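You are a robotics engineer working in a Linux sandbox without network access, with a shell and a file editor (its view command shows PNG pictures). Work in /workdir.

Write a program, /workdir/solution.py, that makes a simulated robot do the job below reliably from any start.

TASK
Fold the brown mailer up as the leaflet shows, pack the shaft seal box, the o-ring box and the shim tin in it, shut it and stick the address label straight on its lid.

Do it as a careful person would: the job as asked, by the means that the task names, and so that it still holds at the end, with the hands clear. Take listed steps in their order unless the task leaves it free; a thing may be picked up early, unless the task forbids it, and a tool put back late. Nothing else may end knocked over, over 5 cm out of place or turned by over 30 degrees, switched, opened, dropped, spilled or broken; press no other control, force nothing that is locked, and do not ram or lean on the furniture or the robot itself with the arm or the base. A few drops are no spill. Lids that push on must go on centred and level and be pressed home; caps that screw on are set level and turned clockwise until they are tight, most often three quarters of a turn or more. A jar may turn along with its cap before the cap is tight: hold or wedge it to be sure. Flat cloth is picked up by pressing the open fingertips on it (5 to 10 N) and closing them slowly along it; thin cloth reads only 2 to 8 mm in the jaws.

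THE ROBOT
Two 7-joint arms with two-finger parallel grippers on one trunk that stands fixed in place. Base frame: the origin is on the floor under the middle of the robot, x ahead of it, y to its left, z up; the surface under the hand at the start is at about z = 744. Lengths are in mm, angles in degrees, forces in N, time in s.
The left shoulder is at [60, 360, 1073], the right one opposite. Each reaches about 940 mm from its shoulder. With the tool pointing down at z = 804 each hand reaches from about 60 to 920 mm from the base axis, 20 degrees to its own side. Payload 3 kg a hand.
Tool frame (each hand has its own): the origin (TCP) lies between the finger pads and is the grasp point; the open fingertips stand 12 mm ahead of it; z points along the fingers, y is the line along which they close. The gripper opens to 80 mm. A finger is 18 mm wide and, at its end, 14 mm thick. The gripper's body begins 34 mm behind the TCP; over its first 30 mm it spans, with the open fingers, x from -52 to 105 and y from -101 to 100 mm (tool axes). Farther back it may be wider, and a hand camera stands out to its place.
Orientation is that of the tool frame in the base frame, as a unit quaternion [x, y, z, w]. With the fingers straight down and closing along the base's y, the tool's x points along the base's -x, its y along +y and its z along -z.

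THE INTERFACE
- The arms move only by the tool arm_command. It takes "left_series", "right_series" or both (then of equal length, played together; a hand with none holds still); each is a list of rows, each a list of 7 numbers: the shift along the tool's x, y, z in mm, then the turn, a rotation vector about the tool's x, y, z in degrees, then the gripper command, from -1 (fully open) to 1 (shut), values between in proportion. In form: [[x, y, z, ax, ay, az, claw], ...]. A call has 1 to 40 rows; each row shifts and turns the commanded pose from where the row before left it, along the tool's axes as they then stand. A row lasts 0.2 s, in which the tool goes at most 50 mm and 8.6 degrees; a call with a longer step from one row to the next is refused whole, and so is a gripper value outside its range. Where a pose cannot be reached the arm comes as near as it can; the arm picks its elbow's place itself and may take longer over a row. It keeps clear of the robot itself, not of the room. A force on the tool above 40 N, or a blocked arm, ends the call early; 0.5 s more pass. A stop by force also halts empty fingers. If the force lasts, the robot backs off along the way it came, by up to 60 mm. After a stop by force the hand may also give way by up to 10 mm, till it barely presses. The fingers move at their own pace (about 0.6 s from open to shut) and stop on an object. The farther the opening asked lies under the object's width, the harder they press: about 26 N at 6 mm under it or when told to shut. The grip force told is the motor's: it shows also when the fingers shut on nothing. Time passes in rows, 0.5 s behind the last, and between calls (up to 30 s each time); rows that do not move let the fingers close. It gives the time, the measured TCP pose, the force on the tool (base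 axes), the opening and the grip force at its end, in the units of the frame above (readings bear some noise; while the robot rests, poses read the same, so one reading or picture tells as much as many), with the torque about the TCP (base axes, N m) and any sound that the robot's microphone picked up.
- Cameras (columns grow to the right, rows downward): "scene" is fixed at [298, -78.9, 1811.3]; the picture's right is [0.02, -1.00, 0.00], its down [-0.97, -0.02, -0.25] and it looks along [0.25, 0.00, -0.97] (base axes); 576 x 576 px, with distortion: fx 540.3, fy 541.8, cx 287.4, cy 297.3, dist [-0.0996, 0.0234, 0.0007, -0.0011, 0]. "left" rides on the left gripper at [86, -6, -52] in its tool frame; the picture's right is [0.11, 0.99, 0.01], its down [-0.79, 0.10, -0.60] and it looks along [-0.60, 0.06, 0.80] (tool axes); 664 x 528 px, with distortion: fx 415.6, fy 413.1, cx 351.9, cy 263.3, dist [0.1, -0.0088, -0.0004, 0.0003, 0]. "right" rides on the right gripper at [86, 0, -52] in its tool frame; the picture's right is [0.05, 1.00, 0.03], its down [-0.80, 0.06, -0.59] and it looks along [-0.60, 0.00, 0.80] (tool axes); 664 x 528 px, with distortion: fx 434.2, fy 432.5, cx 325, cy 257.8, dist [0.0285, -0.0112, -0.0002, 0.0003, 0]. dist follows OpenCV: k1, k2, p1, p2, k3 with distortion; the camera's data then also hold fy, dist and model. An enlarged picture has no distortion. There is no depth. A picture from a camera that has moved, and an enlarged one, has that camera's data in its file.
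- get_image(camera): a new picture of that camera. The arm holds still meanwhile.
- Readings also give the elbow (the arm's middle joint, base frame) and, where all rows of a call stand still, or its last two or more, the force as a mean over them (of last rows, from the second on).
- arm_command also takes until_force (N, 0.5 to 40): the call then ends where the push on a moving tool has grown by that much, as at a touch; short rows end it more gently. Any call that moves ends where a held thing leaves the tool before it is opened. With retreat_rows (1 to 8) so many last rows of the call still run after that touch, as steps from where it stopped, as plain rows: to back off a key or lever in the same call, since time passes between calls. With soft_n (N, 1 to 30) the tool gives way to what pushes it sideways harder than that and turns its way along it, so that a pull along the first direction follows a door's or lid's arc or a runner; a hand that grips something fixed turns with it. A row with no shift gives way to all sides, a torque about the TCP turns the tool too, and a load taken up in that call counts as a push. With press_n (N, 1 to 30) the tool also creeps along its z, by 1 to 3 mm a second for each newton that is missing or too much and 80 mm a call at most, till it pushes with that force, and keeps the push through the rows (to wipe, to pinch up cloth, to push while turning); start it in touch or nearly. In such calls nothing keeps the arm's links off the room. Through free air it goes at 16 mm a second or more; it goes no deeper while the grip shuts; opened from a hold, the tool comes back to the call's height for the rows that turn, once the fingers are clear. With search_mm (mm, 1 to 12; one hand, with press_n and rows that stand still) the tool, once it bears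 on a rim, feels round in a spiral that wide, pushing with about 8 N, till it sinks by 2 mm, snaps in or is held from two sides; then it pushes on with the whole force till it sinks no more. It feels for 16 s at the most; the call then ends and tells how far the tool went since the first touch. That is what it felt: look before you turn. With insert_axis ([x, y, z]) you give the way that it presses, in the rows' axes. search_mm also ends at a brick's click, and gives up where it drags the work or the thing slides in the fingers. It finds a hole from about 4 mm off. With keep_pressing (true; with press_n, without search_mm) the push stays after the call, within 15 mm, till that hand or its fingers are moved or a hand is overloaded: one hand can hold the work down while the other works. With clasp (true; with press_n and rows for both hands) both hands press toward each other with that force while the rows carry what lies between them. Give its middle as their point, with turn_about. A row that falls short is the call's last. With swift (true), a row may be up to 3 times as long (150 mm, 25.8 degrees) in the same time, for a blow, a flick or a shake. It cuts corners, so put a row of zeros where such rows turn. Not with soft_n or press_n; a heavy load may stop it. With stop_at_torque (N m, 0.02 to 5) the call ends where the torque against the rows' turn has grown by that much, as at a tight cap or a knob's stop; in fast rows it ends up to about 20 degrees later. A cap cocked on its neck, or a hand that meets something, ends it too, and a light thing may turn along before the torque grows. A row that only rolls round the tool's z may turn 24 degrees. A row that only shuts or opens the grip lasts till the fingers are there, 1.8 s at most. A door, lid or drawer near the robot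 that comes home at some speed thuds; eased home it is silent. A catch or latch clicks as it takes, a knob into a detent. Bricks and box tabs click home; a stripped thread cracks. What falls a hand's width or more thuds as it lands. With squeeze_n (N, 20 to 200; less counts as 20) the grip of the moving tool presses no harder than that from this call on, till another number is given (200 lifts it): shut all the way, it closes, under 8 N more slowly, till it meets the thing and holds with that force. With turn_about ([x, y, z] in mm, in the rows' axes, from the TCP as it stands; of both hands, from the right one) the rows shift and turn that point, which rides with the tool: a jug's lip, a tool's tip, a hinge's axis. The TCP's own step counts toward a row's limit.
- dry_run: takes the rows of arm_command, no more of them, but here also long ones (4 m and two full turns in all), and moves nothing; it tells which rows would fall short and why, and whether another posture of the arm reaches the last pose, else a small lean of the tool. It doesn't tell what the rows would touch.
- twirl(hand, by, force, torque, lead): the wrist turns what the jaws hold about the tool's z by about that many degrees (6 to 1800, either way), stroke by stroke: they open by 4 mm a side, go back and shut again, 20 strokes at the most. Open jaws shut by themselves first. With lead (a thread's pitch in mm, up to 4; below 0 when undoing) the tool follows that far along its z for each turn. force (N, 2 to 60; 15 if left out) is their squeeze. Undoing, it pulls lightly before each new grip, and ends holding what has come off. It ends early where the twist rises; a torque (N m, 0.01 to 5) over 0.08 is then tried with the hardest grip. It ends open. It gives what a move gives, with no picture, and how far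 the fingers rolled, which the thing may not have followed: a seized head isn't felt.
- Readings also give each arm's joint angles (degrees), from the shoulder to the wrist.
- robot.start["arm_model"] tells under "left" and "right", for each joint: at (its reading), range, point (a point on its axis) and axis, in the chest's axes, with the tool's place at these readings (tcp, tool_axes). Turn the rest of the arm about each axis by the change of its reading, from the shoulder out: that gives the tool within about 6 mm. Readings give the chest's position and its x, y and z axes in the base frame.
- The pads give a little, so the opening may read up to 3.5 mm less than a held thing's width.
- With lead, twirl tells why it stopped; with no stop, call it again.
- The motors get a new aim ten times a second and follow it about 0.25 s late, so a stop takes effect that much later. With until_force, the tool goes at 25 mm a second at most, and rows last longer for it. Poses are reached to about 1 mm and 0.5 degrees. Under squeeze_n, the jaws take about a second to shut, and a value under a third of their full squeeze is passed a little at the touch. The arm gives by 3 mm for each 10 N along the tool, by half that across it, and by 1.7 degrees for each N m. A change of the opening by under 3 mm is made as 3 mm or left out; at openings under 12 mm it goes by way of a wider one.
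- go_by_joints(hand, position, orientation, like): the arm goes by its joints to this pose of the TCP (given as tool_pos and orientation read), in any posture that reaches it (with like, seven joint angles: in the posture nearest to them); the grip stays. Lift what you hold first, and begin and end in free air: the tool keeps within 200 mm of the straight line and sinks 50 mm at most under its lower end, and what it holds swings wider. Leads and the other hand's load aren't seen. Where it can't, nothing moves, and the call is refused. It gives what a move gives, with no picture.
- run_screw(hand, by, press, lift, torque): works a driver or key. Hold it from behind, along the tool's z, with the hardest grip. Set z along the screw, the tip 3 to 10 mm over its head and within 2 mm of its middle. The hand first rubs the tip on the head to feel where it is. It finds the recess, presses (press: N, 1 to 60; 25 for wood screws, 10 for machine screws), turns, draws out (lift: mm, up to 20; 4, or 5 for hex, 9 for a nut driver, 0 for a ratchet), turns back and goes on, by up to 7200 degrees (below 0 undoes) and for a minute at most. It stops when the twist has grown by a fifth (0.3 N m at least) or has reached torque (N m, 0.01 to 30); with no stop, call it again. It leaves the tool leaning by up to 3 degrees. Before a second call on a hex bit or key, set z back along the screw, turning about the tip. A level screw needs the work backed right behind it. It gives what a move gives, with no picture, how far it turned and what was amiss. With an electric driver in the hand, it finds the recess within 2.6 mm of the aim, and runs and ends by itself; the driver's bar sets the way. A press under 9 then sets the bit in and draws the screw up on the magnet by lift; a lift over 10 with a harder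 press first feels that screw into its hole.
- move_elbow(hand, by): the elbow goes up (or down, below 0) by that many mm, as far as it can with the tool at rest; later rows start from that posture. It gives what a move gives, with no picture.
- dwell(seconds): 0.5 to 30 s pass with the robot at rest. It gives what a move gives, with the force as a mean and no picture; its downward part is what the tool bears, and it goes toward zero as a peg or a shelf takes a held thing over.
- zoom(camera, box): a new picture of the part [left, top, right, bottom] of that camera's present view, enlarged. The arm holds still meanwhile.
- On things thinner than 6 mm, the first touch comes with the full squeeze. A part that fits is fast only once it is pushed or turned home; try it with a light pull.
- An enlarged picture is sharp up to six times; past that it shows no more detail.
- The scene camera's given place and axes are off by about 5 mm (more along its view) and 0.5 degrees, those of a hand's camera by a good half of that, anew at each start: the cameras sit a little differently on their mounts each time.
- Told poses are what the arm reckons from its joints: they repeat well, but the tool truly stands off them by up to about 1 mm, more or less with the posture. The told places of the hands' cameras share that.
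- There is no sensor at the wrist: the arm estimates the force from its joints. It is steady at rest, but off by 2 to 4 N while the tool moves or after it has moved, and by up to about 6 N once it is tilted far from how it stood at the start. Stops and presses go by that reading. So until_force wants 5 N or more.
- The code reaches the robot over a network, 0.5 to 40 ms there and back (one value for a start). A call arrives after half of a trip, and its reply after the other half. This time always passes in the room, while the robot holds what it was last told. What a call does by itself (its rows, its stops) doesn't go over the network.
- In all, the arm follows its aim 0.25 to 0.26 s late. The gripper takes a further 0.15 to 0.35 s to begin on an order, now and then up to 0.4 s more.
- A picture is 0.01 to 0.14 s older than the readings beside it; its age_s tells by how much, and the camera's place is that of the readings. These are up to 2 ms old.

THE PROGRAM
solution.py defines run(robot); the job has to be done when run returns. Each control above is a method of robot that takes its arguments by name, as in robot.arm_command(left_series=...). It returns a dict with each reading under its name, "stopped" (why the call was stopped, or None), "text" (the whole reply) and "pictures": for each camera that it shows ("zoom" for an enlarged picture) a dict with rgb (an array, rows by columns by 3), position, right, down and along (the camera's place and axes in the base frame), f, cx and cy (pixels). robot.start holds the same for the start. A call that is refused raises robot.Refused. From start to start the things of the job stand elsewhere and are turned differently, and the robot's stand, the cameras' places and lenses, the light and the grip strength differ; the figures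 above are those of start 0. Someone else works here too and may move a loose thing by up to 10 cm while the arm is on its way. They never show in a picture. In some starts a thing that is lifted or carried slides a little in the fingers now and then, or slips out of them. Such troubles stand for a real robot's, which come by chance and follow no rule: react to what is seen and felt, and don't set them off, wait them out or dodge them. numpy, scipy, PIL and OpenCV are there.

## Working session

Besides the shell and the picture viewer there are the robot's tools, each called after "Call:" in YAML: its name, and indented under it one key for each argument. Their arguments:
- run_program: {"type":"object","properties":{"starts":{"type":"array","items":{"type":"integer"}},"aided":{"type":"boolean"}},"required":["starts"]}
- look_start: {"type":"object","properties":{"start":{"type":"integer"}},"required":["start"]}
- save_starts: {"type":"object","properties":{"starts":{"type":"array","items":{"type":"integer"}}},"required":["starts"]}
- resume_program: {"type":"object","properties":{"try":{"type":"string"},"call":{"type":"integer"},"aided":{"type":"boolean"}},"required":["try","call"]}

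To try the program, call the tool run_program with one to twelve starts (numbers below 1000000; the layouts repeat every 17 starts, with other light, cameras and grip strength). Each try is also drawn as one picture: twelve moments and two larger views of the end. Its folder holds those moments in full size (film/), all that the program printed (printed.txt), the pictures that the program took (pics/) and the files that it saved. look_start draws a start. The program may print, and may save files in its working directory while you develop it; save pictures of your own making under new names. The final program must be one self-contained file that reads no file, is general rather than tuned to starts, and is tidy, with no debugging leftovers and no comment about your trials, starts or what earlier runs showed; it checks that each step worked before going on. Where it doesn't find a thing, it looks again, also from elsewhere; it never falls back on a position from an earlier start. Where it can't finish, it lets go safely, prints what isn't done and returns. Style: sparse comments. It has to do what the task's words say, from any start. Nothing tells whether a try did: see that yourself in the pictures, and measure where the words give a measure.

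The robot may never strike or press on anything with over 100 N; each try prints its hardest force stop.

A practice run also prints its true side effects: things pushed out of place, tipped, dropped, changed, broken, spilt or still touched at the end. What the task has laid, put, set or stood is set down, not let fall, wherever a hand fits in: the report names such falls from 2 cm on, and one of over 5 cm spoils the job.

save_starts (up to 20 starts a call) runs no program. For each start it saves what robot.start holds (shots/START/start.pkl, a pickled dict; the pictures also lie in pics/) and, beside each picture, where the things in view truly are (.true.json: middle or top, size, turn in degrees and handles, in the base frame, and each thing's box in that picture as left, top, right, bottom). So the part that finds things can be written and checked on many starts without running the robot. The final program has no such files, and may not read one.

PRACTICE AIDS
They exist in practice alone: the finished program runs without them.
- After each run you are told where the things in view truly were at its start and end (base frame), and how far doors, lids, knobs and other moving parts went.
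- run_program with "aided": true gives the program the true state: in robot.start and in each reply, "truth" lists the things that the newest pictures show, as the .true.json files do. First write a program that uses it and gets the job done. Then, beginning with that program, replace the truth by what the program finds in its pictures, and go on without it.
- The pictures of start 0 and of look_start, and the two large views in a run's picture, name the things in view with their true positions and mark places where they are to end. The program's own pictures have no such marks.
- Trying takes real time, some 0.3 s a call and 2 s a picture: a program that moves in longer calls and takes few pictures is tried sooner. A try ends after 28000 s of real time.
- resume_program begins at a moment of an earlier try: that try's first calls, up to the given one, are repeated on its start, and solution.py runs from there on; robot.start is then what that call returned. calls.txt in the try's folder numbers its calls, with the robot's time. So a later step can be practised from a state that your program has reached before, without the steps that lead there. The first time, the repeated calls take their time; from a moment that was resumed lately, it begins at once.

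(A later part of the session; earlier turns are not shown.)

Call:
run_program:
  starts: [830004,830005,830006,830007,830008,830009,830010,830011,830012,830013,830014,830015]

```text
start 830004: the program ran to its end; ended at 951 s after 616 calls; force stops 0; side effects: none; picture: runs/120_start830004/film.png
truly, at the start (base frame, mm): brown mailer middle [561.0, -80.0, 739.0], turned -61.0 degrees; shaft seal box middle [776.0, 191.0, 747.0], turned -49.0 degrees; brown mailer inside top [565.0, -78.0, 741.0], turned -61.0 degrees; o-ring box middle [508.0, 229.0, 746.0], turned -28.0 degrees; shim tin middle [658.0, 246.0, 746.0], turned 53.0 degrees; address label middle [679.0, -348.0, 813.0], turned -109.0 degrees; brown mailer right front ear middle [540.0, -224.0, 739.0], turned to -0.0 degrees (shut 90.0, open 0.0); brown mailer right outer wall middle [622.0, -189.0, 739.0], turned to -0.0 degrees (shut 90.0, open 0.0); brown mailer right wall top middle [639.0, -219.0, 739.0], turned to 0.0 degrees (shut 90.0, open 0.0); brown mailer right inner wall middle [655.0, -249.0, 739.0], turned to 0.0 degrees (shut 90.0, open 0.0); brown mailer front wall middle [482.0, -123.0, 739.0], turned to 0.0 degrees (shut 90.0, open 0.0); brown mailer right back ear middle [696.0, -138.0, 739.0], turned to 0.0 degrees (shut 90.0, open 0.0); label feeder middle [717.0, -361.0, 775.0], turned -109.0 degrees; brown mailer left lid wing middle [668.0, 100.0, 739.0], turned to 0.0 degrees (shut 90.0, open 0.0); brown mailer back wall middle [641.0, -36.0, 739.0], turned to -0.0 degrees (shut 90.0, open 0.0); brown mailer left back ear middle [583.0, 65.0, 739.0], turned to 0.0 degrees (shut 90.0, open 0.0)
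truly, at the end (base frame, mm): brown mailer middle [527.0, 37.0, 739.0], turned -105.0 degrees; address label middle [523.0, 19.0, 802.0], turned -105.0 degrees; brown mailer left wall top middle [551.0, 124.0, 803.0], turned to 82.0 degrees (shut 90.0, open 0.0); brown mailer right wall top middle [503.0, -50.0, 803.0], turned to 80.5 degrees (shut 90.0, open 0.0); brown mailer left front ear middle [519.0, 133.0, 770.0], turned to 89.5 degrees (shut 90.0, open 0.0); brown mailer left outer wall middle [552.0, 127.0, 771.0], turned to 89.6 degrees (shut 90.0, open 0.0); brown mailer left lid wing middle [550.0, 116.0, 777.0], turned to 89.1 degrees (shut 90.0, open 0.0); brown mailer left inner wall middle [550.0, 121.0, 772.0], turned to 97.3 degrees (shut 90.0, open 0.0); brown mailer right outer wall middle [502.0, -53.0, 771.0], turned to 89.6 degrees (shut 90.0, open 0.0); brown mailer right lid wing middle [506.0, -41.0, 777.0], turned to 91.9 degrees (shut 90.0, open 0.0); brown mailer right inner wall middle [504.0, -46.0, 772.0], turned to 98.7 degrees (shut 90.0, open 0.0); label feeder middle [717.0, -361.0, 775.0], turned -109.0 degrees; brown mailer lid middle [527.0, 37.0, 800.0], turned to 91.3 degrees (shut 90.0, open 0.0); brown mailer front wall middle [470.0, 53.0, 771.0], turned to 89.4 degrees (shut 90.0, open 0.0); brown mailer tuck flap middle [473.0, 52.0, 770.0], turned to 88.3 degrees (shut 90.0, open 0.0); brown mailer back wall middle [583.0, 22.0, 771.0], turned to 91.0 degrees (shut 90.0, open 0.0)
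truly, parts that move: brown mailer right front ear turns from 90 (shut) to 0 (open) degrees: -0 at the start, -0 to 155.6 on the way, 89.5 at the end; brown mailer right outer wall turns from 90 (shut) to 0 (open) degrees: -0 at the start, -0 to 90.4 on the way, 89.6 at the end; brown mailer right wall top turns from 90 (shut) to 0 (open) degrees: 0 at the start, -0.1 to 98.9 on the way, 80.5 at the end; brown mailer right inner wall turns from 90 (shut) to 0 (open) degrees: 0 at the start, 0 to 110 on the way, 98.7 at the end; brown mailer front wall turns from 90 (shut) to 0 (open) degrees: 0 at the start, 0 to 127.6 on the way, 89.4 at the end; brown mailer right back ear turns from 90 (shut) to 0 (open) degrees: 0 at the start, -39.2 to 150.7 on the way, 89.5 at the end; brown mailer left lid wing turns from 90 (shut) to 0 (open) degrees: 0 at the start, -0.3 to 151.6 on the way, 89.1 at the end; brown mailer back wall turns from 90 (shut) to 0 (open) degrees: -0 at the start, -0.1 to 151 on the way, 91 at the end

start 830005: the program ran to its end; ended at 955 s after 620 calls; force stops 0; side effects: none; picture: runs/120_start830005/film.png
truly, at the start (base frame, mm): brown mailer middle [509.0, -57.0, 746.0], turned -81.0 degrees; shaft seal box middle [648.0, 323.0, 754.0], turned 12.0 degrees; brown mailer inside top [512.0, -56.0, 747.0], turned -81.0 degrees; o-ring box middle [796.0, 110.0, 752.0], turned 170.0 degrees; shim tin middle [636.0, 228.0, 753.0], turned 161.0 degrees; address label middle [618.0, -300.0, 819.0], turned -106.0 degrees; brown mailer left inner wall middle [478.0, 135.0, 746.0], turned to 0.0 degrees (shut 90.0, open 0.0); brown mailer left wall top middle [484.0, 101.0, 746.0], turned to 0.0 degrees (shut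 90.0, open 0.0); brown mailer left back ear middle [579.0, 72.0, 746.0], turned to 0.0 degrees (shut 90.0, open 0.0); brown mailer left outer wall middle [489.0, 67.0, 746.0], turned to -0.0 degrees (shut 90.0, open 0.0); label feeder middle [656.0, -311.0, 782.0], turned -106.0 degrees; brown mailer right inner wall middle [539.0, -249.0, 746.0], turned to 0.0 degrees (shut 90.0, open 0.0); brown mailer right wall top middle [533.0, -215.0, 746.0], turned to 0.0 degrees (shut 90.0, open 0.0); brown mailer left lid wing middle [670.0, 75.0, 746.0], turned to 0.0 degrees (shut 90.0, open 0.0); brown mailer right outer wall middle [528.0, -180.0, 746.0], turned to -0.0 degrees (shut 90.0, open 0.0); brown mailer right back ear middle [615.0, -158.0, 746.0], turned to 0.0 degrees (shut 90.0, open 0.0)
truly, at the end (base frame, mm): brown mailer middle [523.0, 38.0, 746.0], turned -107.0 degrees; address label middle [517.0, 21.0, 808.0], turned -106.0 degrees; brown mailer left wall top middle [549.0, 125.0, 809.0], turned to 81.6 degrees (shut 90.0, open 0.0); label feeder middle [656.0, -311.0, 782.0], turned -106.0 degrees; brown mailer right wall top middle [497.0, -48.0, 809.0], turned to 79.5 degrees (shut 90.0, open 0.0); brown mailer left front ear middle [517.0, 134.0, 776.0], turned to 89.5 degrees (shut 90.0, open 0.0); brown mailer left outer wall middle [550.0, 128.0, 778.0], turned to 89.6 degrees (shut 90.0, open 0.0); brown mailer left lid wing middle [547.0, 117.0, 783.0], turned to 90.2 degrees (shut 90.0, open 0.0); brown mailer left inner wall middle [548.0, 121.0, 779.0], turned to 97.6 degrees (shut 90.0, open 0.0); brown mailer right outer wall middle [497.0, -51.0, 778.0], turned to 89.7 degrees (shut 90.0, open 0.0); brown mailer right lid wing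 middle [500.0, -41.0, 783.0], turned to 89.1 degrees (shut 90.0, open 0.0); brown mailer right inner wall middle [499.0, -44.0, 779.0], turned to 99.7 degrees (shut 90.0, open 0.0); brown mailer lid middle [524.0, 38.0, 806.0], turned to 91.2 degrees (shut 90.0, open 0.0); brown mailer front wall middle [466.0, 55.0, 777.0], turned to 89.3 degrees (shut 90.0, open 0.0); brown mailer tuck flap middle [469.0, 55.0, 776.0], turned to 88.4 degrees (shut 90.0, open 0.0); brown mailer back wall middle [579.0, 22.0, 777.0], turned to 91.1 degrees (shut 90.0, open 0.0)
truly, parts that move: brown mailer left inner wall turns from 90 (shut) to 0 (open) degrees: 0 at the start, 0 to 109.8 on the way, 97.6 at the end; brown mailer left wall top turns from 90 (shut) to 0 (open) degrees: 0 at the start, -0.2 to 98.7 on the way, 81.6 at the end; brown mailer left back ear turns from 90 (shut) to 0 (open) degrees: 0 at the start, -34.1 to 155.4 on the way, 89.5 at the end; brown mailer left outer wall turns from 90 (shut) to 0 (open) degrees: -0 at the start, -0 to 90.4 on the way, 89.6 at the end; brown mailer right inner wall turns from 90 (shut) to 0 (open) degrees: 0 at the start, 0 to 109.6 on the way, 99.7 at the end; brown mailer right wall top turns from 90 (shut) to 0 (open) degrees: 0 at the start, 0 to 92.1 on the way, 79.5 at the end; brown mailer left lid wing turns from 90 (shut) to 0 (open) degrees: 0 at the start, -0.3 to 155.6 on the way, 90.2 at the end; brown mailer right outer wall turns from 90 (shut) to 0 (open) degrees: -0 at the start, -0 to 90.4 on the way, 89.7 at the end

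start 830006: the program ran to its end; ended at 937 s after 635 calls; force stops 0; side effects: none; picture: runs/120_start830006/film.png
truly, at the start (base frame, mm): brown mailer middle [474.0, 74.0, 745.0], turned -68.0 degrees; shaft seal box middle [616.0, 368.0, 752.0], turned 80.0 degrees; brown mailer inside top [478.0, 76.0, 746.0], turned -68.0 degrees; o-ring box middle [500.0, 524.0, 752.0], turned 4.0 degrees; shim tin middle [378.0, 438.0, 752.0], turned 157.0 degrees; address label middle [635.0, -177.0, 819.0], turned -94.0 degrees; brown mailer right front ear middle [436.0, -67.0, 745.0], turned to -0.0 degrees (shut 90.0, open 0.0); brown mailer front wall middle [391.0, 40.0, 745.0], turned to 0.0 degrees (shut 90.0, open 0.0); brown mailer right outer wall middle [522.0, -41.0, 745.0], turned to -0.0 degrees (shut 90.0, open 0.0); brown mailer right wall top middle [535.0, -73.0, 745.0], turned to 0.0 degrees (shut 90.0, open 0.0); brown mailer right inner wall middle [548.0, -105.0, 745.0], turned to 0.0 degrees (shut 90.0, open 0.0); brown mailer left front ear middle [347.0, 148.0, 745.0], turned to -0.0 degrees (shut 90.0, open 0.0); brown mailer left inner wall middle [400.0, 254.0, 745.0], turned to 0.0 degrees (shut 90.0, open 0.0); brown mailer right back ear middle [601.0, 1.0, 745.0], turned to 0.0 degrees (shut 90.0, open 0.0); brown mailer back wall middle [558.0, 109.0, 745.0], turned to -0.0 degrees (shut 90.0, open 0.0); brown mailer left outer wall middle [426.0, 190.0, 745.0], turned to -0.0 degrees (shut 90.0, open 0.0)
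truly, at the end (base frame, mm): brown mailer middle [528.0, 38.0, 745.0], turned -106.0 degrees; address label middle [523.0, 19.0, 807.0], turned -106.0 degrees; brown mailer left wall top middle [553.0, 124.0, 809.0], turned to 81.7 degrees (shut 90.0, open 0.0); brown mailer right wall top middle [502.0, -49.0, 809.0], turned to 79.9 degrees (shut 90.0, open 0.0); label feeder middle [676.0, -180.0, 781.0], turned -94.0 degrees; brown mailer left outer wall middle [554.0, 128.0, 777.0], turned to 89.6 degrees (shut 90.0, open 0.0); brown mailer left lid wing middle [551.0, 116.0, 782.0], turned to 90.1 degrees (shut 90.0, open 0.0); brown mailer left inner wall middle [552.0, 121.0, 778.0], turned to 97.6 degrees (shut 90.0, open 0.0); brown mailer right outer wall middle [501.0, -52.0, 777.0], turned to 89.6 degrees (shut 90.0, open 0.0); brown mailer right lid wing middle [505.0, -42.0, 782.0], turned to 89.1 degrees (shut 90.0, open 0.0); brown mailer right inner wall middle [503.0, -45.0, 778.0], turned to 99.4 degrees (shut 90.0, open 0.0); brown mailer lid middle [528.0, 38.0, 806.0], turned to 91.2 degrees (shut 90.0, open 0.0); brown mailer front wall middle [471.0, 54.0, 776.0], turned to 89.3 degrees (shut 90.0, open 0.0); brown mailer tuck flap middle [473.0, 53.0, 775.0], turned to 88.4 degrees (shut 90.0, open 0.0); brown mailer back wall middle [584.0, 21.0, 777.0], turned to 91.1 degrees (shut 90.0, open 0.0)
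truly, parts that move: brown mailer right front ear turns from 90 (shut) to 0 (open) degrees: -0 at the start, -0 to 152.5 on the way, 89.5 at the end; brown mailer front wall turns from 90 (shut) to 0 (open) degrees: 0 at the start, 0 to 127.7 on the way, 89.3 at the end; brown mailer right outer wall turns from 90 (shut) to 0 (open) degrees: -0 at the start, -1 to 90.4 on the way, 89.6 at the end; brown mailer right wall top turns from 90 (shut) to 0 (open) degrees: 0 at the start, -0.2 to 98.2 on the way, 79.9 at the end; brown mailer right inner wall turns from 90 (shut) to 0 (open) degrees: 0 at the start, 0 to 110.4 on the way, 99.4 at the end; brown mailer left front ear turns from 90 (shut) to 0 (open) degrees: -0 at the start, -0 to 154.8 on the way, 89.5 at the end; brown mailer left inner wall turns from 90 (shut) to 0 (open) degrees: 0 at the start, 0 to 109.9 on the way, 97.6 at the end; brown mailer right back ear turns from 90 (shut) to 0 (open) degrees: 0 at the start, -35.1 to 152.3 on the way, 89.5 at the end
Trying to pack the shim tin: the shim tin is not gripped

start 830007: the program ran to its end; ended at 977 s after 644 calls; force stops 0; side effects: none; picture: runs/120_start830007/film.png
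truly, at the start (base frame, mm): brown mailer middle [581.0, 110.0, 742.0], turned -67.0 degrees; shaft seal box middle [753.0, 467.0, 750.0], turned 95.0 degrees; brown mailer inside top [585.0, 112.0, 743.0], turned -67.0 degrees; o-ring box middle [635.0, 385.0, 748.0], turned 128.0 degrees; shim tin middle [528.0, 385.0, 749.0], turned -80.0 degrees; address label middle [738.0, -91.0, 815.0], turned -117.0 degrees; brown mailer right outer wall middle [630.0, -5.0, 742.0], turned to -0.0 degrees (shut 90.0, open 0.0); brown mailer right back ear middle [708.0, 37.0, 742.0], turned to 0.0 degrees (shut 90.0, open 0.0); brown mailer right wall top middle [643.0, -38.0, 742.0], turned to 0.0 degrees (shut 90.0, open 0.0); brown mailer right inner wall middle [656.0, -69.0, 742.0], turned to 0.0 degrees (shut 90.0, open 0.0); label feeder middle [774.0, -109.0, 778.0], turned -117.0 degrees; brown mailer right front ear middle [544.0, -32.0, 742.0], turned to -0.0 degrees (shut 90.0, open 0.0); brown mailer right lid wing middle [788.0, 82.0, 742.0], turned to 0.0 degrees (shut 90.0, open 0.0); brown mailer back wall middle [665.0, 145.0, 742.0], turned to -0.0 degrees (shut 90.0, open 0.0); brown mailer left inner wall middle [507.0, 289.0, 742.0], turned to 0.0 degrees (shut 90.0, open 0.0); brown mailer left wall top middle [520.0, 258.0, 742.0], turned to 0.0 degrees (shut 90.0, open 0.0)
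truly, at the end (base frame, mm): brown mailer middle [528.0, 190.0, 742.0], turned -122.0 degrees; address label middle [517.0, 175.0, 804.0], turned -122.0 degrees; brown mailer left wall top middle [575.0, 267.0, 805.0], turned to 84.0 degrees (shut 90.0, open 0.0); brown mailer right wall top middle [481.0, 113.0, 805.0], turned to 82.9 degrees (shut 90.0, open 0.0); brown mailer left outer wall middle [577.0, 270.0, 773.0], turned to 89.6 degrees (shut 90.0, open 0.0); brown mailer left lid wing middle [571.0, 260.0, 779.0], turned to 91.0 degrees (shut 90.0, open 0.0); brown mailer left inner wall middle [573.0, 264.0, 774.0], turned to 95.4 degrees (shut 90.0, open 0.0); brown mailer right outer wall middle [479.0, 111.0, 773.0], turned to 89.6 degrees (shut 90.0, open 0.0); brown mailer lid middle [528.0, 190.0, 802.0], turned to 91.1 degrees (shut 90.0, open 0.0); brown mailer right lid wing middle [486.0, 121.0, 779.0], turned to 91.3 degrees (shut 90.0, open 0.0); brown mailer front wall middle [478.0, 221.0, 773.0], turned to 89.2 degrees (shut 90.0, open 0.0); brown mailer right inner wall middle [483.0, 117.0, 774.0], turned to 96.4 degrees (shut 90.0, open 0.0); brown mailer tuck flap middle [480.0, 220.0, 772.0], turned to 88.5 degrees (shut 90.0, open 0.0); brown mailer right front ear middle [453.0, 131.0, 772.0], turned to 89.5 degrees (shut 90.0, open 0.0); label feeder middle [774.0, -109.0, 778.0], turned -117.0 degrees; brown mailer back wall middle [578.0, 160.0, 773.0], turned to 91.2 degrees (shut 90.0, open 0.0)
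truly, parts that move: brown mailer right outer wall turns from 90 (shut) to 0 (open) degrees: -0 at the start, -0 to 90.4 on the way, 89.6 at the end; brown mailer right back ear turns from 90 (shut) to 0 (open) degrees: 0 at the start, -38.8 to 152.5 on the way, 89.5 at the end; brown mailer right wall top turns from 90 (shut) to 0 (open) degrees: 0 at the start, -0.2 to 98.7 on the way, 82.9 at the end; brown mailer right inner wall turns from 90 (shut) to 0 (open) degrees: 0 at the start, 0 to 110.3 on the way, 96.4 at the end; brown mailer right front ear turns from 90 (shut) to 0 (open) degrees: -0 at the start, -0 to 151.4 on the way, 89.5 at the end; brown mailer right lid wing turns from 90 (shut) to 0 (open) degrees: 0 at the start, 0 to 154.6 on the way, 91.3 at the end; brown mailer back wall turns from 90 (shut) to 0 (open) degrees: -0 at the start, -0 to 150.9 on the way, 91.2 at the end; brown mailer left inner wall turns from 90 (shut) to 0 (open) degrees: 0 at the start, 0 to 109.1 on the way, 95.4 at the end
While packing, the shim tin slipped out
Trying to pack the shim tin: the shim tin is not in the mailer

start 830008: the program ran to its end; ended at 963 s after 619 calls; force stops 0; side effects: none; picture: runs/120_start830008/film.png
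truly, at the start (base frame, mm): brown mailer middle [491.0, -153.0, 746.0], turned -80.0 degrees; shaft seal box middle [556.0, 132.0, 754.0], turned -136.0 degrees; brown mailer inside top [495.0, -152.0, 747.0], turned -80.0 degrees; o-ring box middle [678.0, 228.0, 753.0], turned -42.0 degrees; shim tin middle [584.0, 208.0, 752.0], turned -35.0 degrees; address label middle [621.0, -365.0, 819.0], turned -129.0 degrees; brown mailer right outer wall middle [513.0, -276.0, 746.0], turned to -0.0 degrees (shut 90.0, open 0.0); brown mailer right back ear middle [599.0, -251.0, 746.0], turned to 0.0 degrees (shut 90.0, open 0.0); brown mailer right wall top middle [519.0, -310.0, 746.0], turned to 0.0 degrees (shut 90.0, open 0.0); brown mailer back wall middle [580.0, -136.0, 746.0], turned to -0.0 degrees (shut 90.0, open 0.0); brown mailer right inner wall middle [525.0, -344.0, 746.0], turned to 0.0 degrees (shut 90.0, open 0.0); brown mailer right front ear middle [424.0, -283.0, 746.0], turned to -0.0 degrees (shut 90.0, open 0.0); label feeder middle [653.0, -391.0, 782.0], turned -129.0 degrees; brown mailer right lid wing middle [687.0, -224.0, 746.0], turned to 0.0 degrees (shut 90.0, open 0.0); brown mailer front wall middle [402.0, -169.0, 746.0], turned to 0.0 degrees (shut 90.0, open 0.0); brown mailer lid middle [667.0, -121.0, 746.0], turned to -0.0 degrees (shut 90.0, open 0.0)
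truly, at the end (base frame, mm): brown mailer middle [526.0, 37.0, 746.0], turned -106.0 degrees; address label middle [519.0, 18.0, 808.0], turned -106.0 degrees; brown mailer left wall top middle [551.0, 124.0, 809.0], turned to 85.3 degrees (shut 90.0, open 0.0); brown mailer right wall top middle [500.0, -49.0, 809.0], turned to 85.3 degrees (shut 90.0, open 0.0); brown mailer left outer wall middle [552.0, 127.0, 777.0], turned to 89.6 degrees (shut 90.0, open 0.0); brown mailer left lid wing middle [549.0, 115.0, 783.0], turned to 91.9 degrees (shut 90.0, open 0.0); label feeder middle [653.0, -391.0, 782.0], turned -129.0 degrees; brown mailer left inner wall middle [550.0, 120.0, 778.0], turned to 94.1 degrees (shut 90.0, open 0.0); brown mailer right outer wall middle [499.0, -53.0, 777.0], turned to 89.6 degrees (shut 90.0, open 0.0); brown mailer right lid wing middle [503.0, -42.0, 783.0], turned to 89.9 degrees (shut 90.0, open 0.0); brown mailer right inner wall middle [501.0, -46.0, 778.0], turned to 94.1 degrees (shut 90.0, open 0.0); brown mailer right front ear middle [469.0, -40.0, 776.0], turned to 89.5 degrees (shut 90.0, open 0.0); brown mailer lid middle [526.0, 37.0, 806.0], turned to 91.1 degrees (shut 90.0, open 0.0); brown mailer front wall middle [469.0, 54.0, 777.0], turned to 89.2 degrees (shut 90.0, open 0.0); brown mailer tuck flap middle [471.0, 53.0, 776.0], turned to 88.5 degrees (shut 90.0, open 0.0); brown mailer back wall middle [582.0, 21.0, 777.0], turned to 91.2 degrees (shut 90.0, open 0.0)
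truly, parts that move: brown mailer right outer wall turns from 90 (shut) to 0 (open) degrees: -0 at the start, -0 to 90.4 on the way, 89.6 at the end; brown mailer right back ear turns from 90 (shut) to 0 (open) degrees: 0 at the start, -35.6 to 149.4 on the way, 89.5 at the end; brown mailer right wall top turns from 90 (shut) to 0 (open) degrees: 0 at the start, 0 to 95 on the way, 85.3 at the end; brown mailer back wall turns from 90 (shut) to 0 (open) degrees: -0 at the start, -0 to 150.1 on the way, 91.2 at the end; brown mailer right inner wall turns from 90 (shut) to 0 (open) degrees: 0 at the start, 0 to 109.8 on the way, 94.1 at the end; brown mailer right front ear turns from 90 (shut) to 0 (open) degrees: -0 at the start, -0 to 151.3 on the way, 89.5 at the end; brown mailer right lid wing turns from 90 (shut) to 0 (open) degrees: 0 at the start, 0 to 152.8 on the way, 89.9 at the end; brown mailer front wall turns from 90 (shut) to 0 (open) degrees: 0 at the start, 0 to 127.9 on the way, 89.2 at the end

start 830009: the program ran to its end; ended at 1021 s after 676 calls; force stops 1, the hardest at 40 N; side effects: none; picture: runs/120_start830009/film.png
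truly, at the start (base frame, mm): brown mailer middle [491.0, 109.0, 738.0], turned -174.0 degrees; shaft seal box middle [461.0, 314.0, 746.0], turned 170.0 degrees; brown mailer inside top [492.0, 105.0, 740.0], turned -174.0 degrees; o-ring box middle [638.0, 330.0, 746.0], turned -61.0 degrees; shim tin middle [386.0, 312.0, 746.0], turned -145.0 degrees; address label middle [342.0, -312.0, 812.0], turned -103.0 degrees; brown mailer right lid wing middle [406.0, -82.0, 738.0], turned to 0.0 degrees (shut 90.0, open 0.0); brown mailer right back ear middle [385.0, 7.0, 738.0], turned to 0.0 degrees (shut 90.0, open 0.0); brown mailer lid middle [511.0, -70.0, 738.0], turned to -0.0 degrees (shut 90.0, open 0.0); brown mailer back wall middle [501.0, 18.0, 738.0], turned to -0.0 degrees (shut 90.0, open 0.0); brown mailer right front ear middle [366.0, 185.0, 738.0], turned to -0.0 degrees (shut 90.0, open 0.0); brown mailer tuck flap middle [520.0, -155.0, 738.0], turned to -0.0 degrees (shut 90.0, open 0.0); brown mailer front wall middle [482.0, 198.0, 738.0], turned to 0.0 degrees (shut 90.0, open 0.0); brown mailer right outer wall middle [367.0, 95.0, 738.0], turned to -0.0 degrees (shut 90.0, open 0.0); brown mailer right wall top middle [332.0, 91.0, 738.0], turned to -0.0 degrees (shut 90.0, open 0.0); brown mailer right inner wall middle [298.0, 88.0, 738.0], turned to -0.0 degrees (shut 90.0, open 0.0)
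truly, at the end (base frame, mm): brown mailer middle [526.0, -51.0, 738.0], turned -105.0 degrees; address label middle [522.0, -68.0, 801.0], turned -105.0 degrees; label feeder middle [382.0, -321.0, 774.0], turned -103.0 degrees; brown mailer left wall top middle [550.0, 36.0, 802.0], turned to 83.5 degrees (shut 90.0, open 0.0); brown mailer right wall top middle [502.0, -138.0, 802.0], turned to 80.5 degrees (shut 90.0, open 0.0); brown mailer left front ear middle [518.0, 45.0, 769.0], turned to 89.5 degrees (shut 90.0, open 0.0); brown mailer left outer wall middle [551.0, 39.0, 770.0], turned to 89.6 degrees (shut 90.0, open 0.0); brown mailer left lid wing middle [548.0, 28.0, 776.0], turned to 89.1 degrees (shut 90.0, open 0.0); brown mailer left inner wall middle [549.0, 33.0, 771.0], turned to 95.8 degrees (shut 90.0, open 0.0); brown mailer right outer wall middle [501.0, -141.0, 770.0], turned to 89.6 degrees (shut 90.0, open 0.0); brown mailer right lid wing middle [505.0, -130.0, 776.0], turned to 89.1 degrees (shut 90.0, open 0.0); brown mailer right inner wall middle [503.0, -134.0, 772.0], turned to 98.7 degrees (shut 90.0, open 0.0); brown mailer lid middle [526.0, -51.0, 799.0], turned to 91.1 degrees (shut 90.0, open 0.0); brown mailer front wall middle [469.0, -35.0, 770.0], turned to 89.2 degrees (shut 90.0, open 0.0); brown mailer tuck flap middle [472.0, -36.0, 769.0], turned to 88.5 degrees (shut 90.0, open 0.0); brown mailer back wall middle [582.0, -66.0, 770.0], turned to 91.2 degrees (shut 90.0, open 0.0)
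truly, parts that move: brown mailer right lid wing turns from 90 (shut) to 0 (open) degrees: 0 at the start, 0 to 151 on the way, 89.1 at the end; brown mailer right back ear turns from 90 (shut) to 0 (open) degrees: 0 at the start, -34.8 to 153.8 on the way, 89.5 at the end; brown mailer lid turns from 90 (shut) to 0 (open) degrees: -0 at the start, -116.1 to 91.5 on the way, 91.1 at the end; brown mailer back wall turns from 90 (shut) to 0 (open) degrees: -0 at the start, -0 to 149.9 on the way, 91.2 at the end; brown mailer right front ear turns from 90 (shut) to 0 (open) degrees: -0 at the start, -0 to 152 on the way, 89.5 at the end; brown mailer tuck flap turns from 90 (shut) to 0 (open) degrees: -0 at the start, -0.3 to 133.4 on the way, 88.5 at the end; brown mailer front wall turns from 90 (shut) to 0 (open) degrees: 0 at the start, 0 to 127.9 on the way, 89.2 at the end; brown mailer right outer wall turns from 90 (shut) to 0 (open) degrees: -0 at the start, -0.4 to 90.4 on the way, 89.6 at the end

start 830010: the program ran to its end; ended at 993 s after 657 calls; force stops 0; side effects: none; picture: runs/120_start830010/film.png
truly, at the start (base frame, mm): brown mailer middle [507.0, 47.0, 738.0], turned -101.0 degrees; shaft seal box middle [405.0, 345.0, 746.0], turned -42.0 degrees; brown mailer inside top [511.0, 46.0, 739.0], turned -101.0 degrees; o-ring box middle [531.0, 398.0, 745.0], turned -133.0 degrees; shim tin middle [661.0, 312.0, 745.0], turned 175.0 degrees; address label middle [680.0, -230.0, 811.0], turned -50.0 degrees; brown mailer left inner wall middle [544.0, 237.0, 738.0], turned to 0.0 degrees (shut 90.0, open 0.0); label feeder middle [711.0, -204.0, 774.0], turned -50.0 degrees; brown mailer left wall top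 middle [537.0, 203.0, 738.0], turned to 0.0 degrees (shut 90.0, open 0.0); brown mailer right lid wing middle [663.0, -92.0, 738.0], turned to 0.0 degrees (shut 90.0, open 0.0); brown mailer left outer wall middle [531.0, 169.0, 738.0], turned to -0.0 degrees (shut 90.0, open 0.0); brown mailer right back ear middle [572.0, -85.0, 738.0], turned to 0.0 degrees (shut 90.0, open 0.0); brown mailer left front ear middle [442.0, 178.0, 738.0], turned to -0.0 degrees (shut 90.0, open 0.0); brown mailer left back ear middle [617.0, 143.0, 738.0], turned to 0.0 degrees (shut 90.0, open 0.0); brown mailer lid middle [683.0, 12.0, 738.0], turned to -0.0 degrees (shut 90.0, open 0.0); brown mailer right inner wall middle [469.0, -144.0, 738.0], turned to 0.0 degrees (shut 90.0, open 0.0)
truly, at the end (base frame, mm): brown mailer middle [528.0, 131.0, 738.0], turned -122.0 degrees; address label middle [516.0, 113.0, 800.0], turned -122.0 degrees; brown mailer left wall top middle [575.0, 208.0, 801.0], turned to 84.7 degrees (shut 90.0, open 0.0); brown mailer left front ear middle [547.0, 225.0, 768.0], turned to 89.5 degrees (shut 90.0, open 0.0); brown mailer right wall top middle [480.0, 54.0, 802.0], turned to 80.0 degrees (shut 90.0, open 0.0); brown mailer left lid wing middle [572.0, 200.0, 775.0], turned to 89.2 degrees (shut 90.0, open 0.0); brown mailer left outer wall middle [577.0, 210.0, 770.0], turned to 89.6 degrees (shut 90.0, open 0.0); label feeder middle [711.0, -204.0, 774.0], turned -50.0 degrees; brown mailer left inner wall middle [573.0, 204.0, 771.0], turned to 94.6 degrees (shut 90.0, open 0.0); brown mailer right outer wall middle [479.0, 51.0, 770.0], turned to 89.6 degrees (shut 90.0, open 0.0); brown mailer right lid wing middle [485.0, 60.0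, 775.0], turned to 89.4 degrees (shut 90.0, open 0.0); brown mailer lid middle [528.0, 131.0, 799.0], turned to 91.3 degrees (shut 90.0, open 0.0); brown mailer right inner wall middle [482.0, 57.0, 771.0], turned to 99.2 degrees (shut 90.0, open 0.0); brown mailer front wall middle [477.0, 162.0, 769.0], turned to 89.4 degrees (shut 90.0, open 0.0); brown mailer tuck flap middle [480.0, 160.0, 768.0], turned to 88.3 degrees (shut 90.0, open 0.0); brown mailer back wall middle [577.0, 100.0, 770.0], turned to 91.0 degrees (shut 90.0, open 0.0)
truly, parts that move: brown mailer left inner wall turns from 90 (shut) to 0 (open) degrees: 0 at the start, -0.1 to 109.7 on the way, 94.6 at the end; brown mailer left wall top turns from 90 (shut) to 0 (open) degrees: 0 at the start, -0.2 to 99.2 on the way, 84.7 at the end; brown mailer right lid wing turns from 90 (shut) to 0 (open) degrees: 0 at the start, 0 to 151.5 on the way, 89.4 at the end; brown mailer left outer wall turns from 90 (shut) to 0 (open) degrees: -0 at the start, -0.1 to 90.4 on the way, 89.6 at the end; brown mailer right back ear turns from 90 (shut) to 0 (open) degrees: 0 at the start, -33.3 to 149.1 on the way, 89.5 at the end; brown mailer left front ear turns from 90 (shut) to 0 (open) degrees: -0 at the start, -0 to 152 on the way, 89.5 at the end; brown mailer left back ear turns from 90 (shut) to 0 (open) degrees: 0 at the start, -33.3 to 156 on the way, 89.5 at the end; brown mailer lid turns from 90 (shut) to 0 (open) degrees: -0 at the start, -117.1 to 91.5 on the way, 91.3 at the end
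Trying to fold and lock the right side: the o-ring box is not gripped

start 830011: the program ran to its end; ended at 1126 s after 728 calls; force stops 0; side effects: none; picture: runs/120_start830011/film.png
truly, at the start (base frame, mm): brown mailer middle [557.0, -10.0, 749.0], turned 43.0 degrees; shaft seal box middle [350.0, 300.0, 757.0], turned 125.0 degrees; brown mailer inside top [555.0, -7.0, 751.0], turned 43.0 degrees; o-ring box middle [479.0, 342.0, 757.0], turned 1.0 degrees; shim tin middle [562.0, 287.0, 757.0], turned 91.0 degrees; address label middle [513.0, -346.0, 823.0], turned -117.0 degrees; brown mailer right lid wing middle [513.0, 194.0, 749.0], turned to 0.0 degrees (shut 90.0, open 0.0); brown mailer tuck flap middle [378.0, 184.0, 749.0], turned to -0.0 degrees (shut 90.0, open 0.0); brown mailer left front ear middle [533.0, -154.0, 749.0], turned to -0.0 degrees (shut 90.0, open 0.0); brown mailer front wall middle [619.0, -76.0, 749.0], turned to 0.0 degrees (shut 90.0, open 0.0); brown mailer left outer wall middle [466.0, -95.0, 749.0], turned to -0.0 degrees (shut 90.0, open 0.0); brown mailer lid middle [436.0, 122.0, 749.0], turned to -0.0 degrees (shut 90.0, open 0.0); brown mailer left wall top middle [440.0, -119.0, 749.0], turned to 0.0 degrees (shut 90.0, open 0.0); brown mailer right back ear middle [582.0, 134.0, 749.0], turned to 0.0 degrees (shut 90.0, open 0.0); brown mailer left inner wall middle [415.0, -142.0, 749.0], turned to 0.0 degrees (shut 90.0, open 0.0); brown mailer left back ear middle [412.0, -23.0, 749.0], turned to 0.0 degrees (shut 90.0, open 0.0)
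truly, at the end (base frame, mm): brown mailer middle [499.0, -52.0, 749.0], turned -105.0 degrees; address label middle [493.0, -72.0, 812.0], turned -104.0 degrees; label feeder middle [549.0, -365.0, 785.0], turned -116.0 degrees; brown mailer left wall top middle [522.0, 35.0, 813.0], turned to 81.4 degrees (shut 90.0, open 0.0); brown mailer right wall top middle [476.0, -139.0, 813.0], turned to 81.4 degrees (shut 90.0, open 0.0); brown mailer left outer wall middle [523.0, 39.0, 781.0], turned to 89.6 degrees (shut 90.0, open 0.0); brown mailer left lid wing middle [520.0, 27.0, 787.0], turned to 89.7 degrees (shut 90.0, open 0.0); brown mailer left inner wall middle [521.0, 32.0, 782.0], turned to 97.9 degrees (shut 90.0, open 0.0); brown mailer right outer wall middle [476.0, -142.0, 781.0], turned to 89.6 degrees (shut 90.0, open 0.0); brown mailer right lid wing middle [479.0, -131.0, 787.0], turned to 91.0 degrees (shut 90.0, open 0.0); brown mailer right inner wall middle [477.0, -136.0, 782.0], turned to 97.9 degrees (shut 90.0, open 0.0); brown mailer lid middle [500.0, -52.0, 810.0], turned to 91.2 degrees (shut 90.0, open 0.0); brown mailer front wall middle [442.0, -37.0, 781.0], turned to 89.4 degrees (shut 90.0, open 0.0); brown mailer tuck flap middle [445.0, -38.0, 780.0], turned to 88.3 degrees (shut 90.0, open 0.0); brown mailer back wall middle [556.0, -67.0, 781.0], turned to 91.0 degrees (shut 90.0, open 0.0); mailer leaflet middle [840.0, -211.0, 881.0], turned -95.0 degrees
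truly, parts that move: brown mailer right lid wing turns from 90 (shut) to 0 (open) degrees: 0 at the start, 0 to 154.2 on the way, 91 at the end; brown mailer tuck flap turns from 90 (shut) to 0 (open) degrees: -0 at the start, -0.3 to 134 on the way, 88.3 at the end; brown mailer left front ear turns from 90 (shut) to 0 (open) degrees: -0 at the start, -0 to 150.4 on the way, 89.5 at the end; brown mailer front wall turns from 90 (shut) to 0 (open) degrees: 0 at the start, 0 to 127.4 on the way, 89.4 at the end; brown mailer left outer wall turns from 90 (shut) to 0 (open) degrees: -0 at the start, -0 to 90.4 on the way, 89.6 at the end; brown mailer lid turns from 90 (shut) to 0 (open) degrees: -0 at the start, -116.9 to 91.5 on the way, 91.2 at the end; brown mailer left wall top turns from 90 (shut) to 0 (open) degrees: 0 at the start, -0.2 to 98.7 on the way, 81.4 at the end; brown mailer right back ear turns from 90 (shut) to 0 (open) degrees: 0 at the start, -36 to 152.1 on the way, 89.5 at the end

start 830012: the program ran to its end; ended at 252 s after 157 calls; force stops 0; side effects: none; picture: runs/120_start830012/film.png
truly, at the start (base frame, mm): brown mailer middle [380.0, -17.0, 735.0], turned -104.0 degrees; shaft seal box middle [433.0, 347.0, 743.0], turned 133.0 degrees; brown mailer inside top [384.0, -18.0, 737.0], turned -104.0 degrees; o-ring box middle [620.0, 299.0, 742.0], turned 139.0 degrees; shim tin middle [624.0, 193.0, 743.0], turned 170.0 degrees; address label middle [526.0, -319.0, 809.0], turned -120.0 degrees; mailer leaflet middle [840.0, -123.0, 866.0], turned -86.0 degrees; brown mailer tuck flap middle [637.0, -81.0, 735.0], turned to -0.0 degrees (shut 90.0, open 0.0); brown mailer right lid wing middle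 [529.0, -163.0, 735.0], turned to 0.0 degrees (shut 90.0, open 0.0); brown mailer lid middle [554.0, -60.0, 735.0], turned to -0.0 degrees (shut 90.0, open 0.0); label feeder middle [562.0, -340.0, 771.0], turned -120.0 degrees; brown mailer left inner wall middle [427.0, 171.0, 735.0], turned to 0.0 degrees (shut 90.0, open 0.0); brown mailer left lid wing middle [580.0, 42.0, 735.0], turned to 0.0 degrees (shut 90.0, open 0.0); brown mailer back wall middle [468.0, -39.0, 735.0], turned to -0.0 degrees (shut 90.0, open 0.0); brown mailer right back ear middle [438.0, -151.0, 735.0], turned to 0.0 degrees (shut 90.0, open 0.0); brown mailer left wall top middle [418.0, 138.0, 735.0], turned to 0.0 degrees (shut 90.0, open 0.0)
truly, at the end (base frame, mm): brown mailer middle [329.0, -71.0, 735.0], turned -80.0 degrees; shaft seal box middle [433.0, 347.0, 743.0], turned 133.0 degrees; brown mailer inside top [333.0, -70.0, 737.0], turned -80.0 degrees; o-ring box middle [620.0, 299.0, 742.0], turned 139.0 degrees; shim tin middle [624.0, 193.0, 743.0], turned 170.0 degrees; address label middle [526.0, -319.0, 809.0], turned -120.0 degrees; label feeder middle [562.0, -340.0, 771.0], turned -120.0 degrees; brown mailer right inner wall middle [362.0, -262.0, 735.0], turned to 0.0 degrees (shut 90.0, open 0.0); brown mailer right wall top middle [357.0, -228.0, 735.0], turned to 0.0 degrees (shut 90.0, open 0.0); brown mailer left lid wing middle [488.0, 64.0, 735.0], turned to 0.0 degrees (shut 90.0, open 0.0); brown mailer left back ear middle [397.0, 59.0, 735.0], turned to 0.0 degrees (shut 90.0, open 0.0); brown mailer right back ear middle [437.0, -170.0, 735.0], turned to 0.2 degrees (shut 90.0, open 0.0); brown mailer right outer wall middle [350.0, -194.0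, 735.0], turned to 0.0 degrees (shut 90.0, open 0.0); brown mailer left inner wall middle [295.0, 120.0, 735.0], turned to -0.0 degrees (shut 90.0, open 0.0); brown mailer left wall top middle [301.0, 87.0, 735.0], turned to -0.0 degrees (shut 90.0, open 0.0); brown mailer right lid wing middle [525.0, -144.0, 735.0], turned to 0.0 degrees (shut 90.0, open 0.0)
truly, parts that move: brown mailer tuck flap turns from 90 (shut) to 0 (open) degrees: -0 at the start, -0 to -0 on the way, -0 at the end; brown mailer right lid wing turns from 90 (shut) to 0 (open) degrees: 0 at the start, 0 to 0 on the way, 0 at the end; brown mailer lid turns from 90 (shut) to 0 (open) degrees: -0 at the start, -0 to -0 on the way, 0 at the end; brown mailer left inner wall turns from 90 (shut) to 0 (open) degrees: 0 at the start, 0 to 0 on the way, -0 at the end; brown mailer left lid wing turns from 90 (shut) to 0 (open) degrees: 0 at the start, 0 to 0 on the way, 0 at the end; brown mailer back wall turns from 90 (shut) to 0 (open) degrees: -0 at the start, -0 to -0 on the way, -0 at the end; brown mailer right back ear turns from 90 (shut) to 0 (open) degrees: 0 at the start, 0 to 0.2 on the way, 0.2 at the end; brown mailer left wall top turns from 90 (shut) to 0 (open) degrees: 0 at the start, 0 to 0 on the way, -0 at the end
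Trying to raise the front wall: a pose was out of reach
Trying to raise the front wall: a pose was out of reach
Trying to raise the front wall: a pose was out of reach
Not done: raise the front wall; raise the back wall; fold and lock the right side; fold and lock the left side; crease the tuck flap; crease the left wing; crease the right wing; pack the shaft seal box; pack the o-ring box; pack the shim tin; shut the lid; lay the label on the lid; press label and lid down

start 830013: the program ran to its end; ended at 984 s after 644 calls; force stops 0; side effects: none; picture: runs/120_start830013/film.png
truly, at the start (base frame, mm): brown mailer middle [452.0, -5.0, 744.0], turned -112.0 degrees; shaft seal box middle [406.0, 226.0, 751.0], turned -11.0 degrees; brown mailer inside top [456.0, -6.0, 745.0], turned -112.0 degrees; o-ring box middle [679.0, 152.0, 751.0], turned -105.0 degrees; shim tin middle [357.0, 166.0, 751.0], turned 19.0 degrees; address label middle [581.0, -270.0, 817.0], turned -96.0 degrees; label feeder middle [621.0, -275.0, 780.0], turned -96.0 degrees; brown mailer right lid wing middle [579.0, -170.0, 744.0], turned to 0.0 degrees (shut 90.0, open 0.0); brown mailer lid middle [618.0, -73.0, 744.0], turned to -0.0 degrees (shut 90.0, open 0.0); brown mailer tuck flap middle [697.0, -105.0, 744.0], turned to -0.0 degrees (shut 90.0, open 0.0); brown mailer right back ear middle [491.0, -146.0, 744.0], turned to 0.0 degrees (shut 90.0, open 0.0); brown mailer back wall middle [536.0, -39.0, 744.0], turned to -0.0 degrees (shut 90.0, open 0.0); brown mailer left lid wing middle [659.0, 25.0, 744.0], turned to 0.0 degrees (shut 90.0, open 0.0); brown mailer right outer wall middle [405.0, -120.0, 744.0], turned to -0.0 degrees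 (shut 90.0, open 0.0); brown mailer left inner wall middle [526.0, 175.0, 744.0], turned to 0.0 degrees (shut 90.0, open 0.0); brown mailer right wall top middle [392.0, -153.0, 744.0], turned to 0.0 degrees (shut 90.0, open 0.0)
truly, at the end (base frame, mm): brown mailer middle [528.0, 8.0, 744.0], turned -106.0 degrees; address label middle [523.0, -12.0, 806.0], turned -106.0 degrees; label feeder middle [622.0, -275.0, 780.0], turned -96.0 degrees; brown mailer left wall top middle [552.0, 95.0, 807.0], turned to 81.1 degrees (shut 90.0, open 0.0); brown mailer right wall top middle [503.0, -79.0, 807.0], turned to 80.7 degrees (shut 90.0, open 0.0); brown mailer left outer wall middle [553.0, 98.0, 776.0], turned to 89.6 degrees (shut 90.0, open 0.0); brown mailer left lid wing middle [551.0, 86.0, 781.0], turned to 89.9 degrees (shut 90.0, open 0.0); brown mailer left inner wall middle [551.0, 91.0, 777.0], turned to 98.2 degrees (shut 90.0, open 0.0); brown mailer right outer wall middle [503.0, -82.0, 776.0], turned to 89.6 degrees (shut 90.0, open 0.0); brown mailer right lid wing middle [507.0, -70.0, 781.0], turned to 93.4 degrees (shut 90.0, open 0.0); brown mailer right inner wall middle [505.0, -75.0, 777.0], turned to 98.6 degrees (shut 90.0, open 0.0); brown mailer lid middle [528.0, 8.0, 804.0], turned to 91.3 degrees (shut 90.0, open 0.0); brown mailer front wall middle [471.0, 24.0, 775.0], turned to 89.4 degrees (shut 90.0, open 0.0); brown mailer tuck flap middle [474.0, 23.0, 774.0], turned to 88.3 degrees (shut 90.0, open 0.0); brown mailer back wall middle [584.0, -8.0, 775.0], turned to 91.0 degrees (shut 90.0, open 0.0)
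truly, parts that move: brown mailer right lid wing turns from 90 (shut) to 0 (open) degrees: 0 at the start, 0 to 158.6 on the way, 93.4 at the end; brown mailer lid turns from 90 (shut) to 0 (open) degrees: -0 at the start, -117.1 to 91.5 on the way, 91.3 at the end; brown mailer tuck flap turns from 90 (shut) to 0 (open) degrees: -0 at the start, -0.4 to 132.8 on the way, 88.3 at the end; brown mailer right back ear turns from 90 (shut) to 0 (open) degrees: 0 at the start, -36.6 to 150.2 on the way, 89.5 at the end; brown mailer back wall turns from 90 (shut) to 0 (open) degrees: -0 at the start, -0 to 150.3 on the way, 91 at the end; brown mailer left lid wing turns from 90 (shut) to 0 (open) degrees: 0 at the start, -0.4 to 154.2 on the way, 89.9 at the end; brown mailer right outer wall turns from 90 (shut) to 0 (open) degrees: -0 at the start, -0.3 to 90.4 on the way, 89.6 at the end; brown mailer left inner wall turns from 90 (shut) to 0 (open) degrees: 0 at the start, 0 to 109 on the way, 98.2 at the end

start 830014: the program ran to its end; ended at 942 s after 622 calls; force stops 0; side effects: none; picture: runs/120_start830014/film.png
truly, at the start (base frame, mm): brown mailer middle [525.0, -54.0, 751.0], turned -77.0 degrees; shaft seal box middle [713.0, 213.0, 759.0], turned -62.0 degrees; brown mailer inside top [529.0, -53.0, 753.0], turned -77.0 degrees; o-ring box middle [592.0, 296.0, 758.0], turned 131.0 degrees; shim tin middle [374.0, 261.0, 758.0], turned -72.0 degrees; address label middle [678.0, -276.0, 825.0], turned -94.0 degrees; brown mailer right wall top middle [562.0, -209.0, 751.0], turned to 0.0 degrees (shut 90.0, open 0.0); brown mailer right inner wall middle [570.0, -243.0, 751.0], turned to 0.0 degrees (shut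 90.0, open 0.0); brown mailer right outer wall middle [554.0, -175.0, 751.0], turned to -0.0 degrees (shut 90.0, open 0.0); brown mailer right front ear middle [465.0, -187.0, 751.0], turned to -0.0 degrees (shut 90.0, open 0.0); brown mailer right back ear middle [639.0, -147.0, 751.0], turned to 0.0 degrees (shut 90.0, open 0.0); label feeder middle [718.0, -279.0, 787.0], turned -94.0 degrees; brown mailer front wall middle [437.0, -74.0, 751.0], turned to 0.0 degrees (shut 90.0, open 0.0); brown mailer back wall middle [614.0, -33.0, 751.0], turned to -0.0 degrees (shut 90.0, open 0.0); brown mailer left inner wall middle [481.0, 135.0, 751.0], turned to 0.0 degrees (shut 90.0, open 0.0); brown mailer right lid wing middle [725.0, -115.0, 751.0], turned to 0.0 degrees (shut 90.0, open 0.0)
truly, at the end (base frame, mm): brown mailer middle [520.0, 42.0, 751.0], turned -105.0 degrees; address label middle [515.0, 24.0, 814.0], turned -105.0 degrees; brown mailer left wall top middle [544.0, 129.0, 815.0], turned to 81.6 degrees (shut 90.0, open 0.0); brown mailer right wall top middle [496.0, -45.0, 815.0], turned to 80.6 degrees (shut 90.0, open 0.0); brown mailer left front ear middle [512.0, 138.0, 782.0], turned to 89.5 degrees (shut 90.0, open 0.0); brown mailer left outer wall middle [545.0, 132.0, 783.0], turned to 89.6 degrees (shut 90.0, open 0.0); brown mailer left lid wing middle [543.0, 121.0, 788.0], turned to 89.1 degrees (shut 90.0, open 0.0); brown mailer left inner wall middle [543.0, 125.0, 784.0], turned to 97.6 degrees (shut 90.0, open 0.0); brown mailer right outer wall middle [496.0, -48.0, 783.0], turned to 89.6 degrees (shut 90.0, open 0.0); brown mailer right lid wing middle [499.0, -38.0, 788.0], turned to 89.1 degrees (shut 90.0, open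 0.0); brown mailer right inner wall middle [497.0, -41.0, 784.0], turned to 98.7 degrees (shut 90.0, open 0.0); label feeder middle [718.0, -279.0, 787.0], turned -94.0 degrees; brown mailer right front ear middle [464.0, -36.0, 782.0], turned to 89.5 degrees (shut 90.0, open 0.0); brown mailer lid middle [521.0, 42.0, 812.0], turned to 91.1 degrees (shut 90.0, open 0.0); brown mailer front wall middle [463.0, 58.0, 782.0], turned to 89.2 degrees (shut 90.0, open 0.0); brown mailer tuck flap middle [466.0, 57.0, 781.0], turned to 88.5 degrees (shut 90.0, open 0.0)
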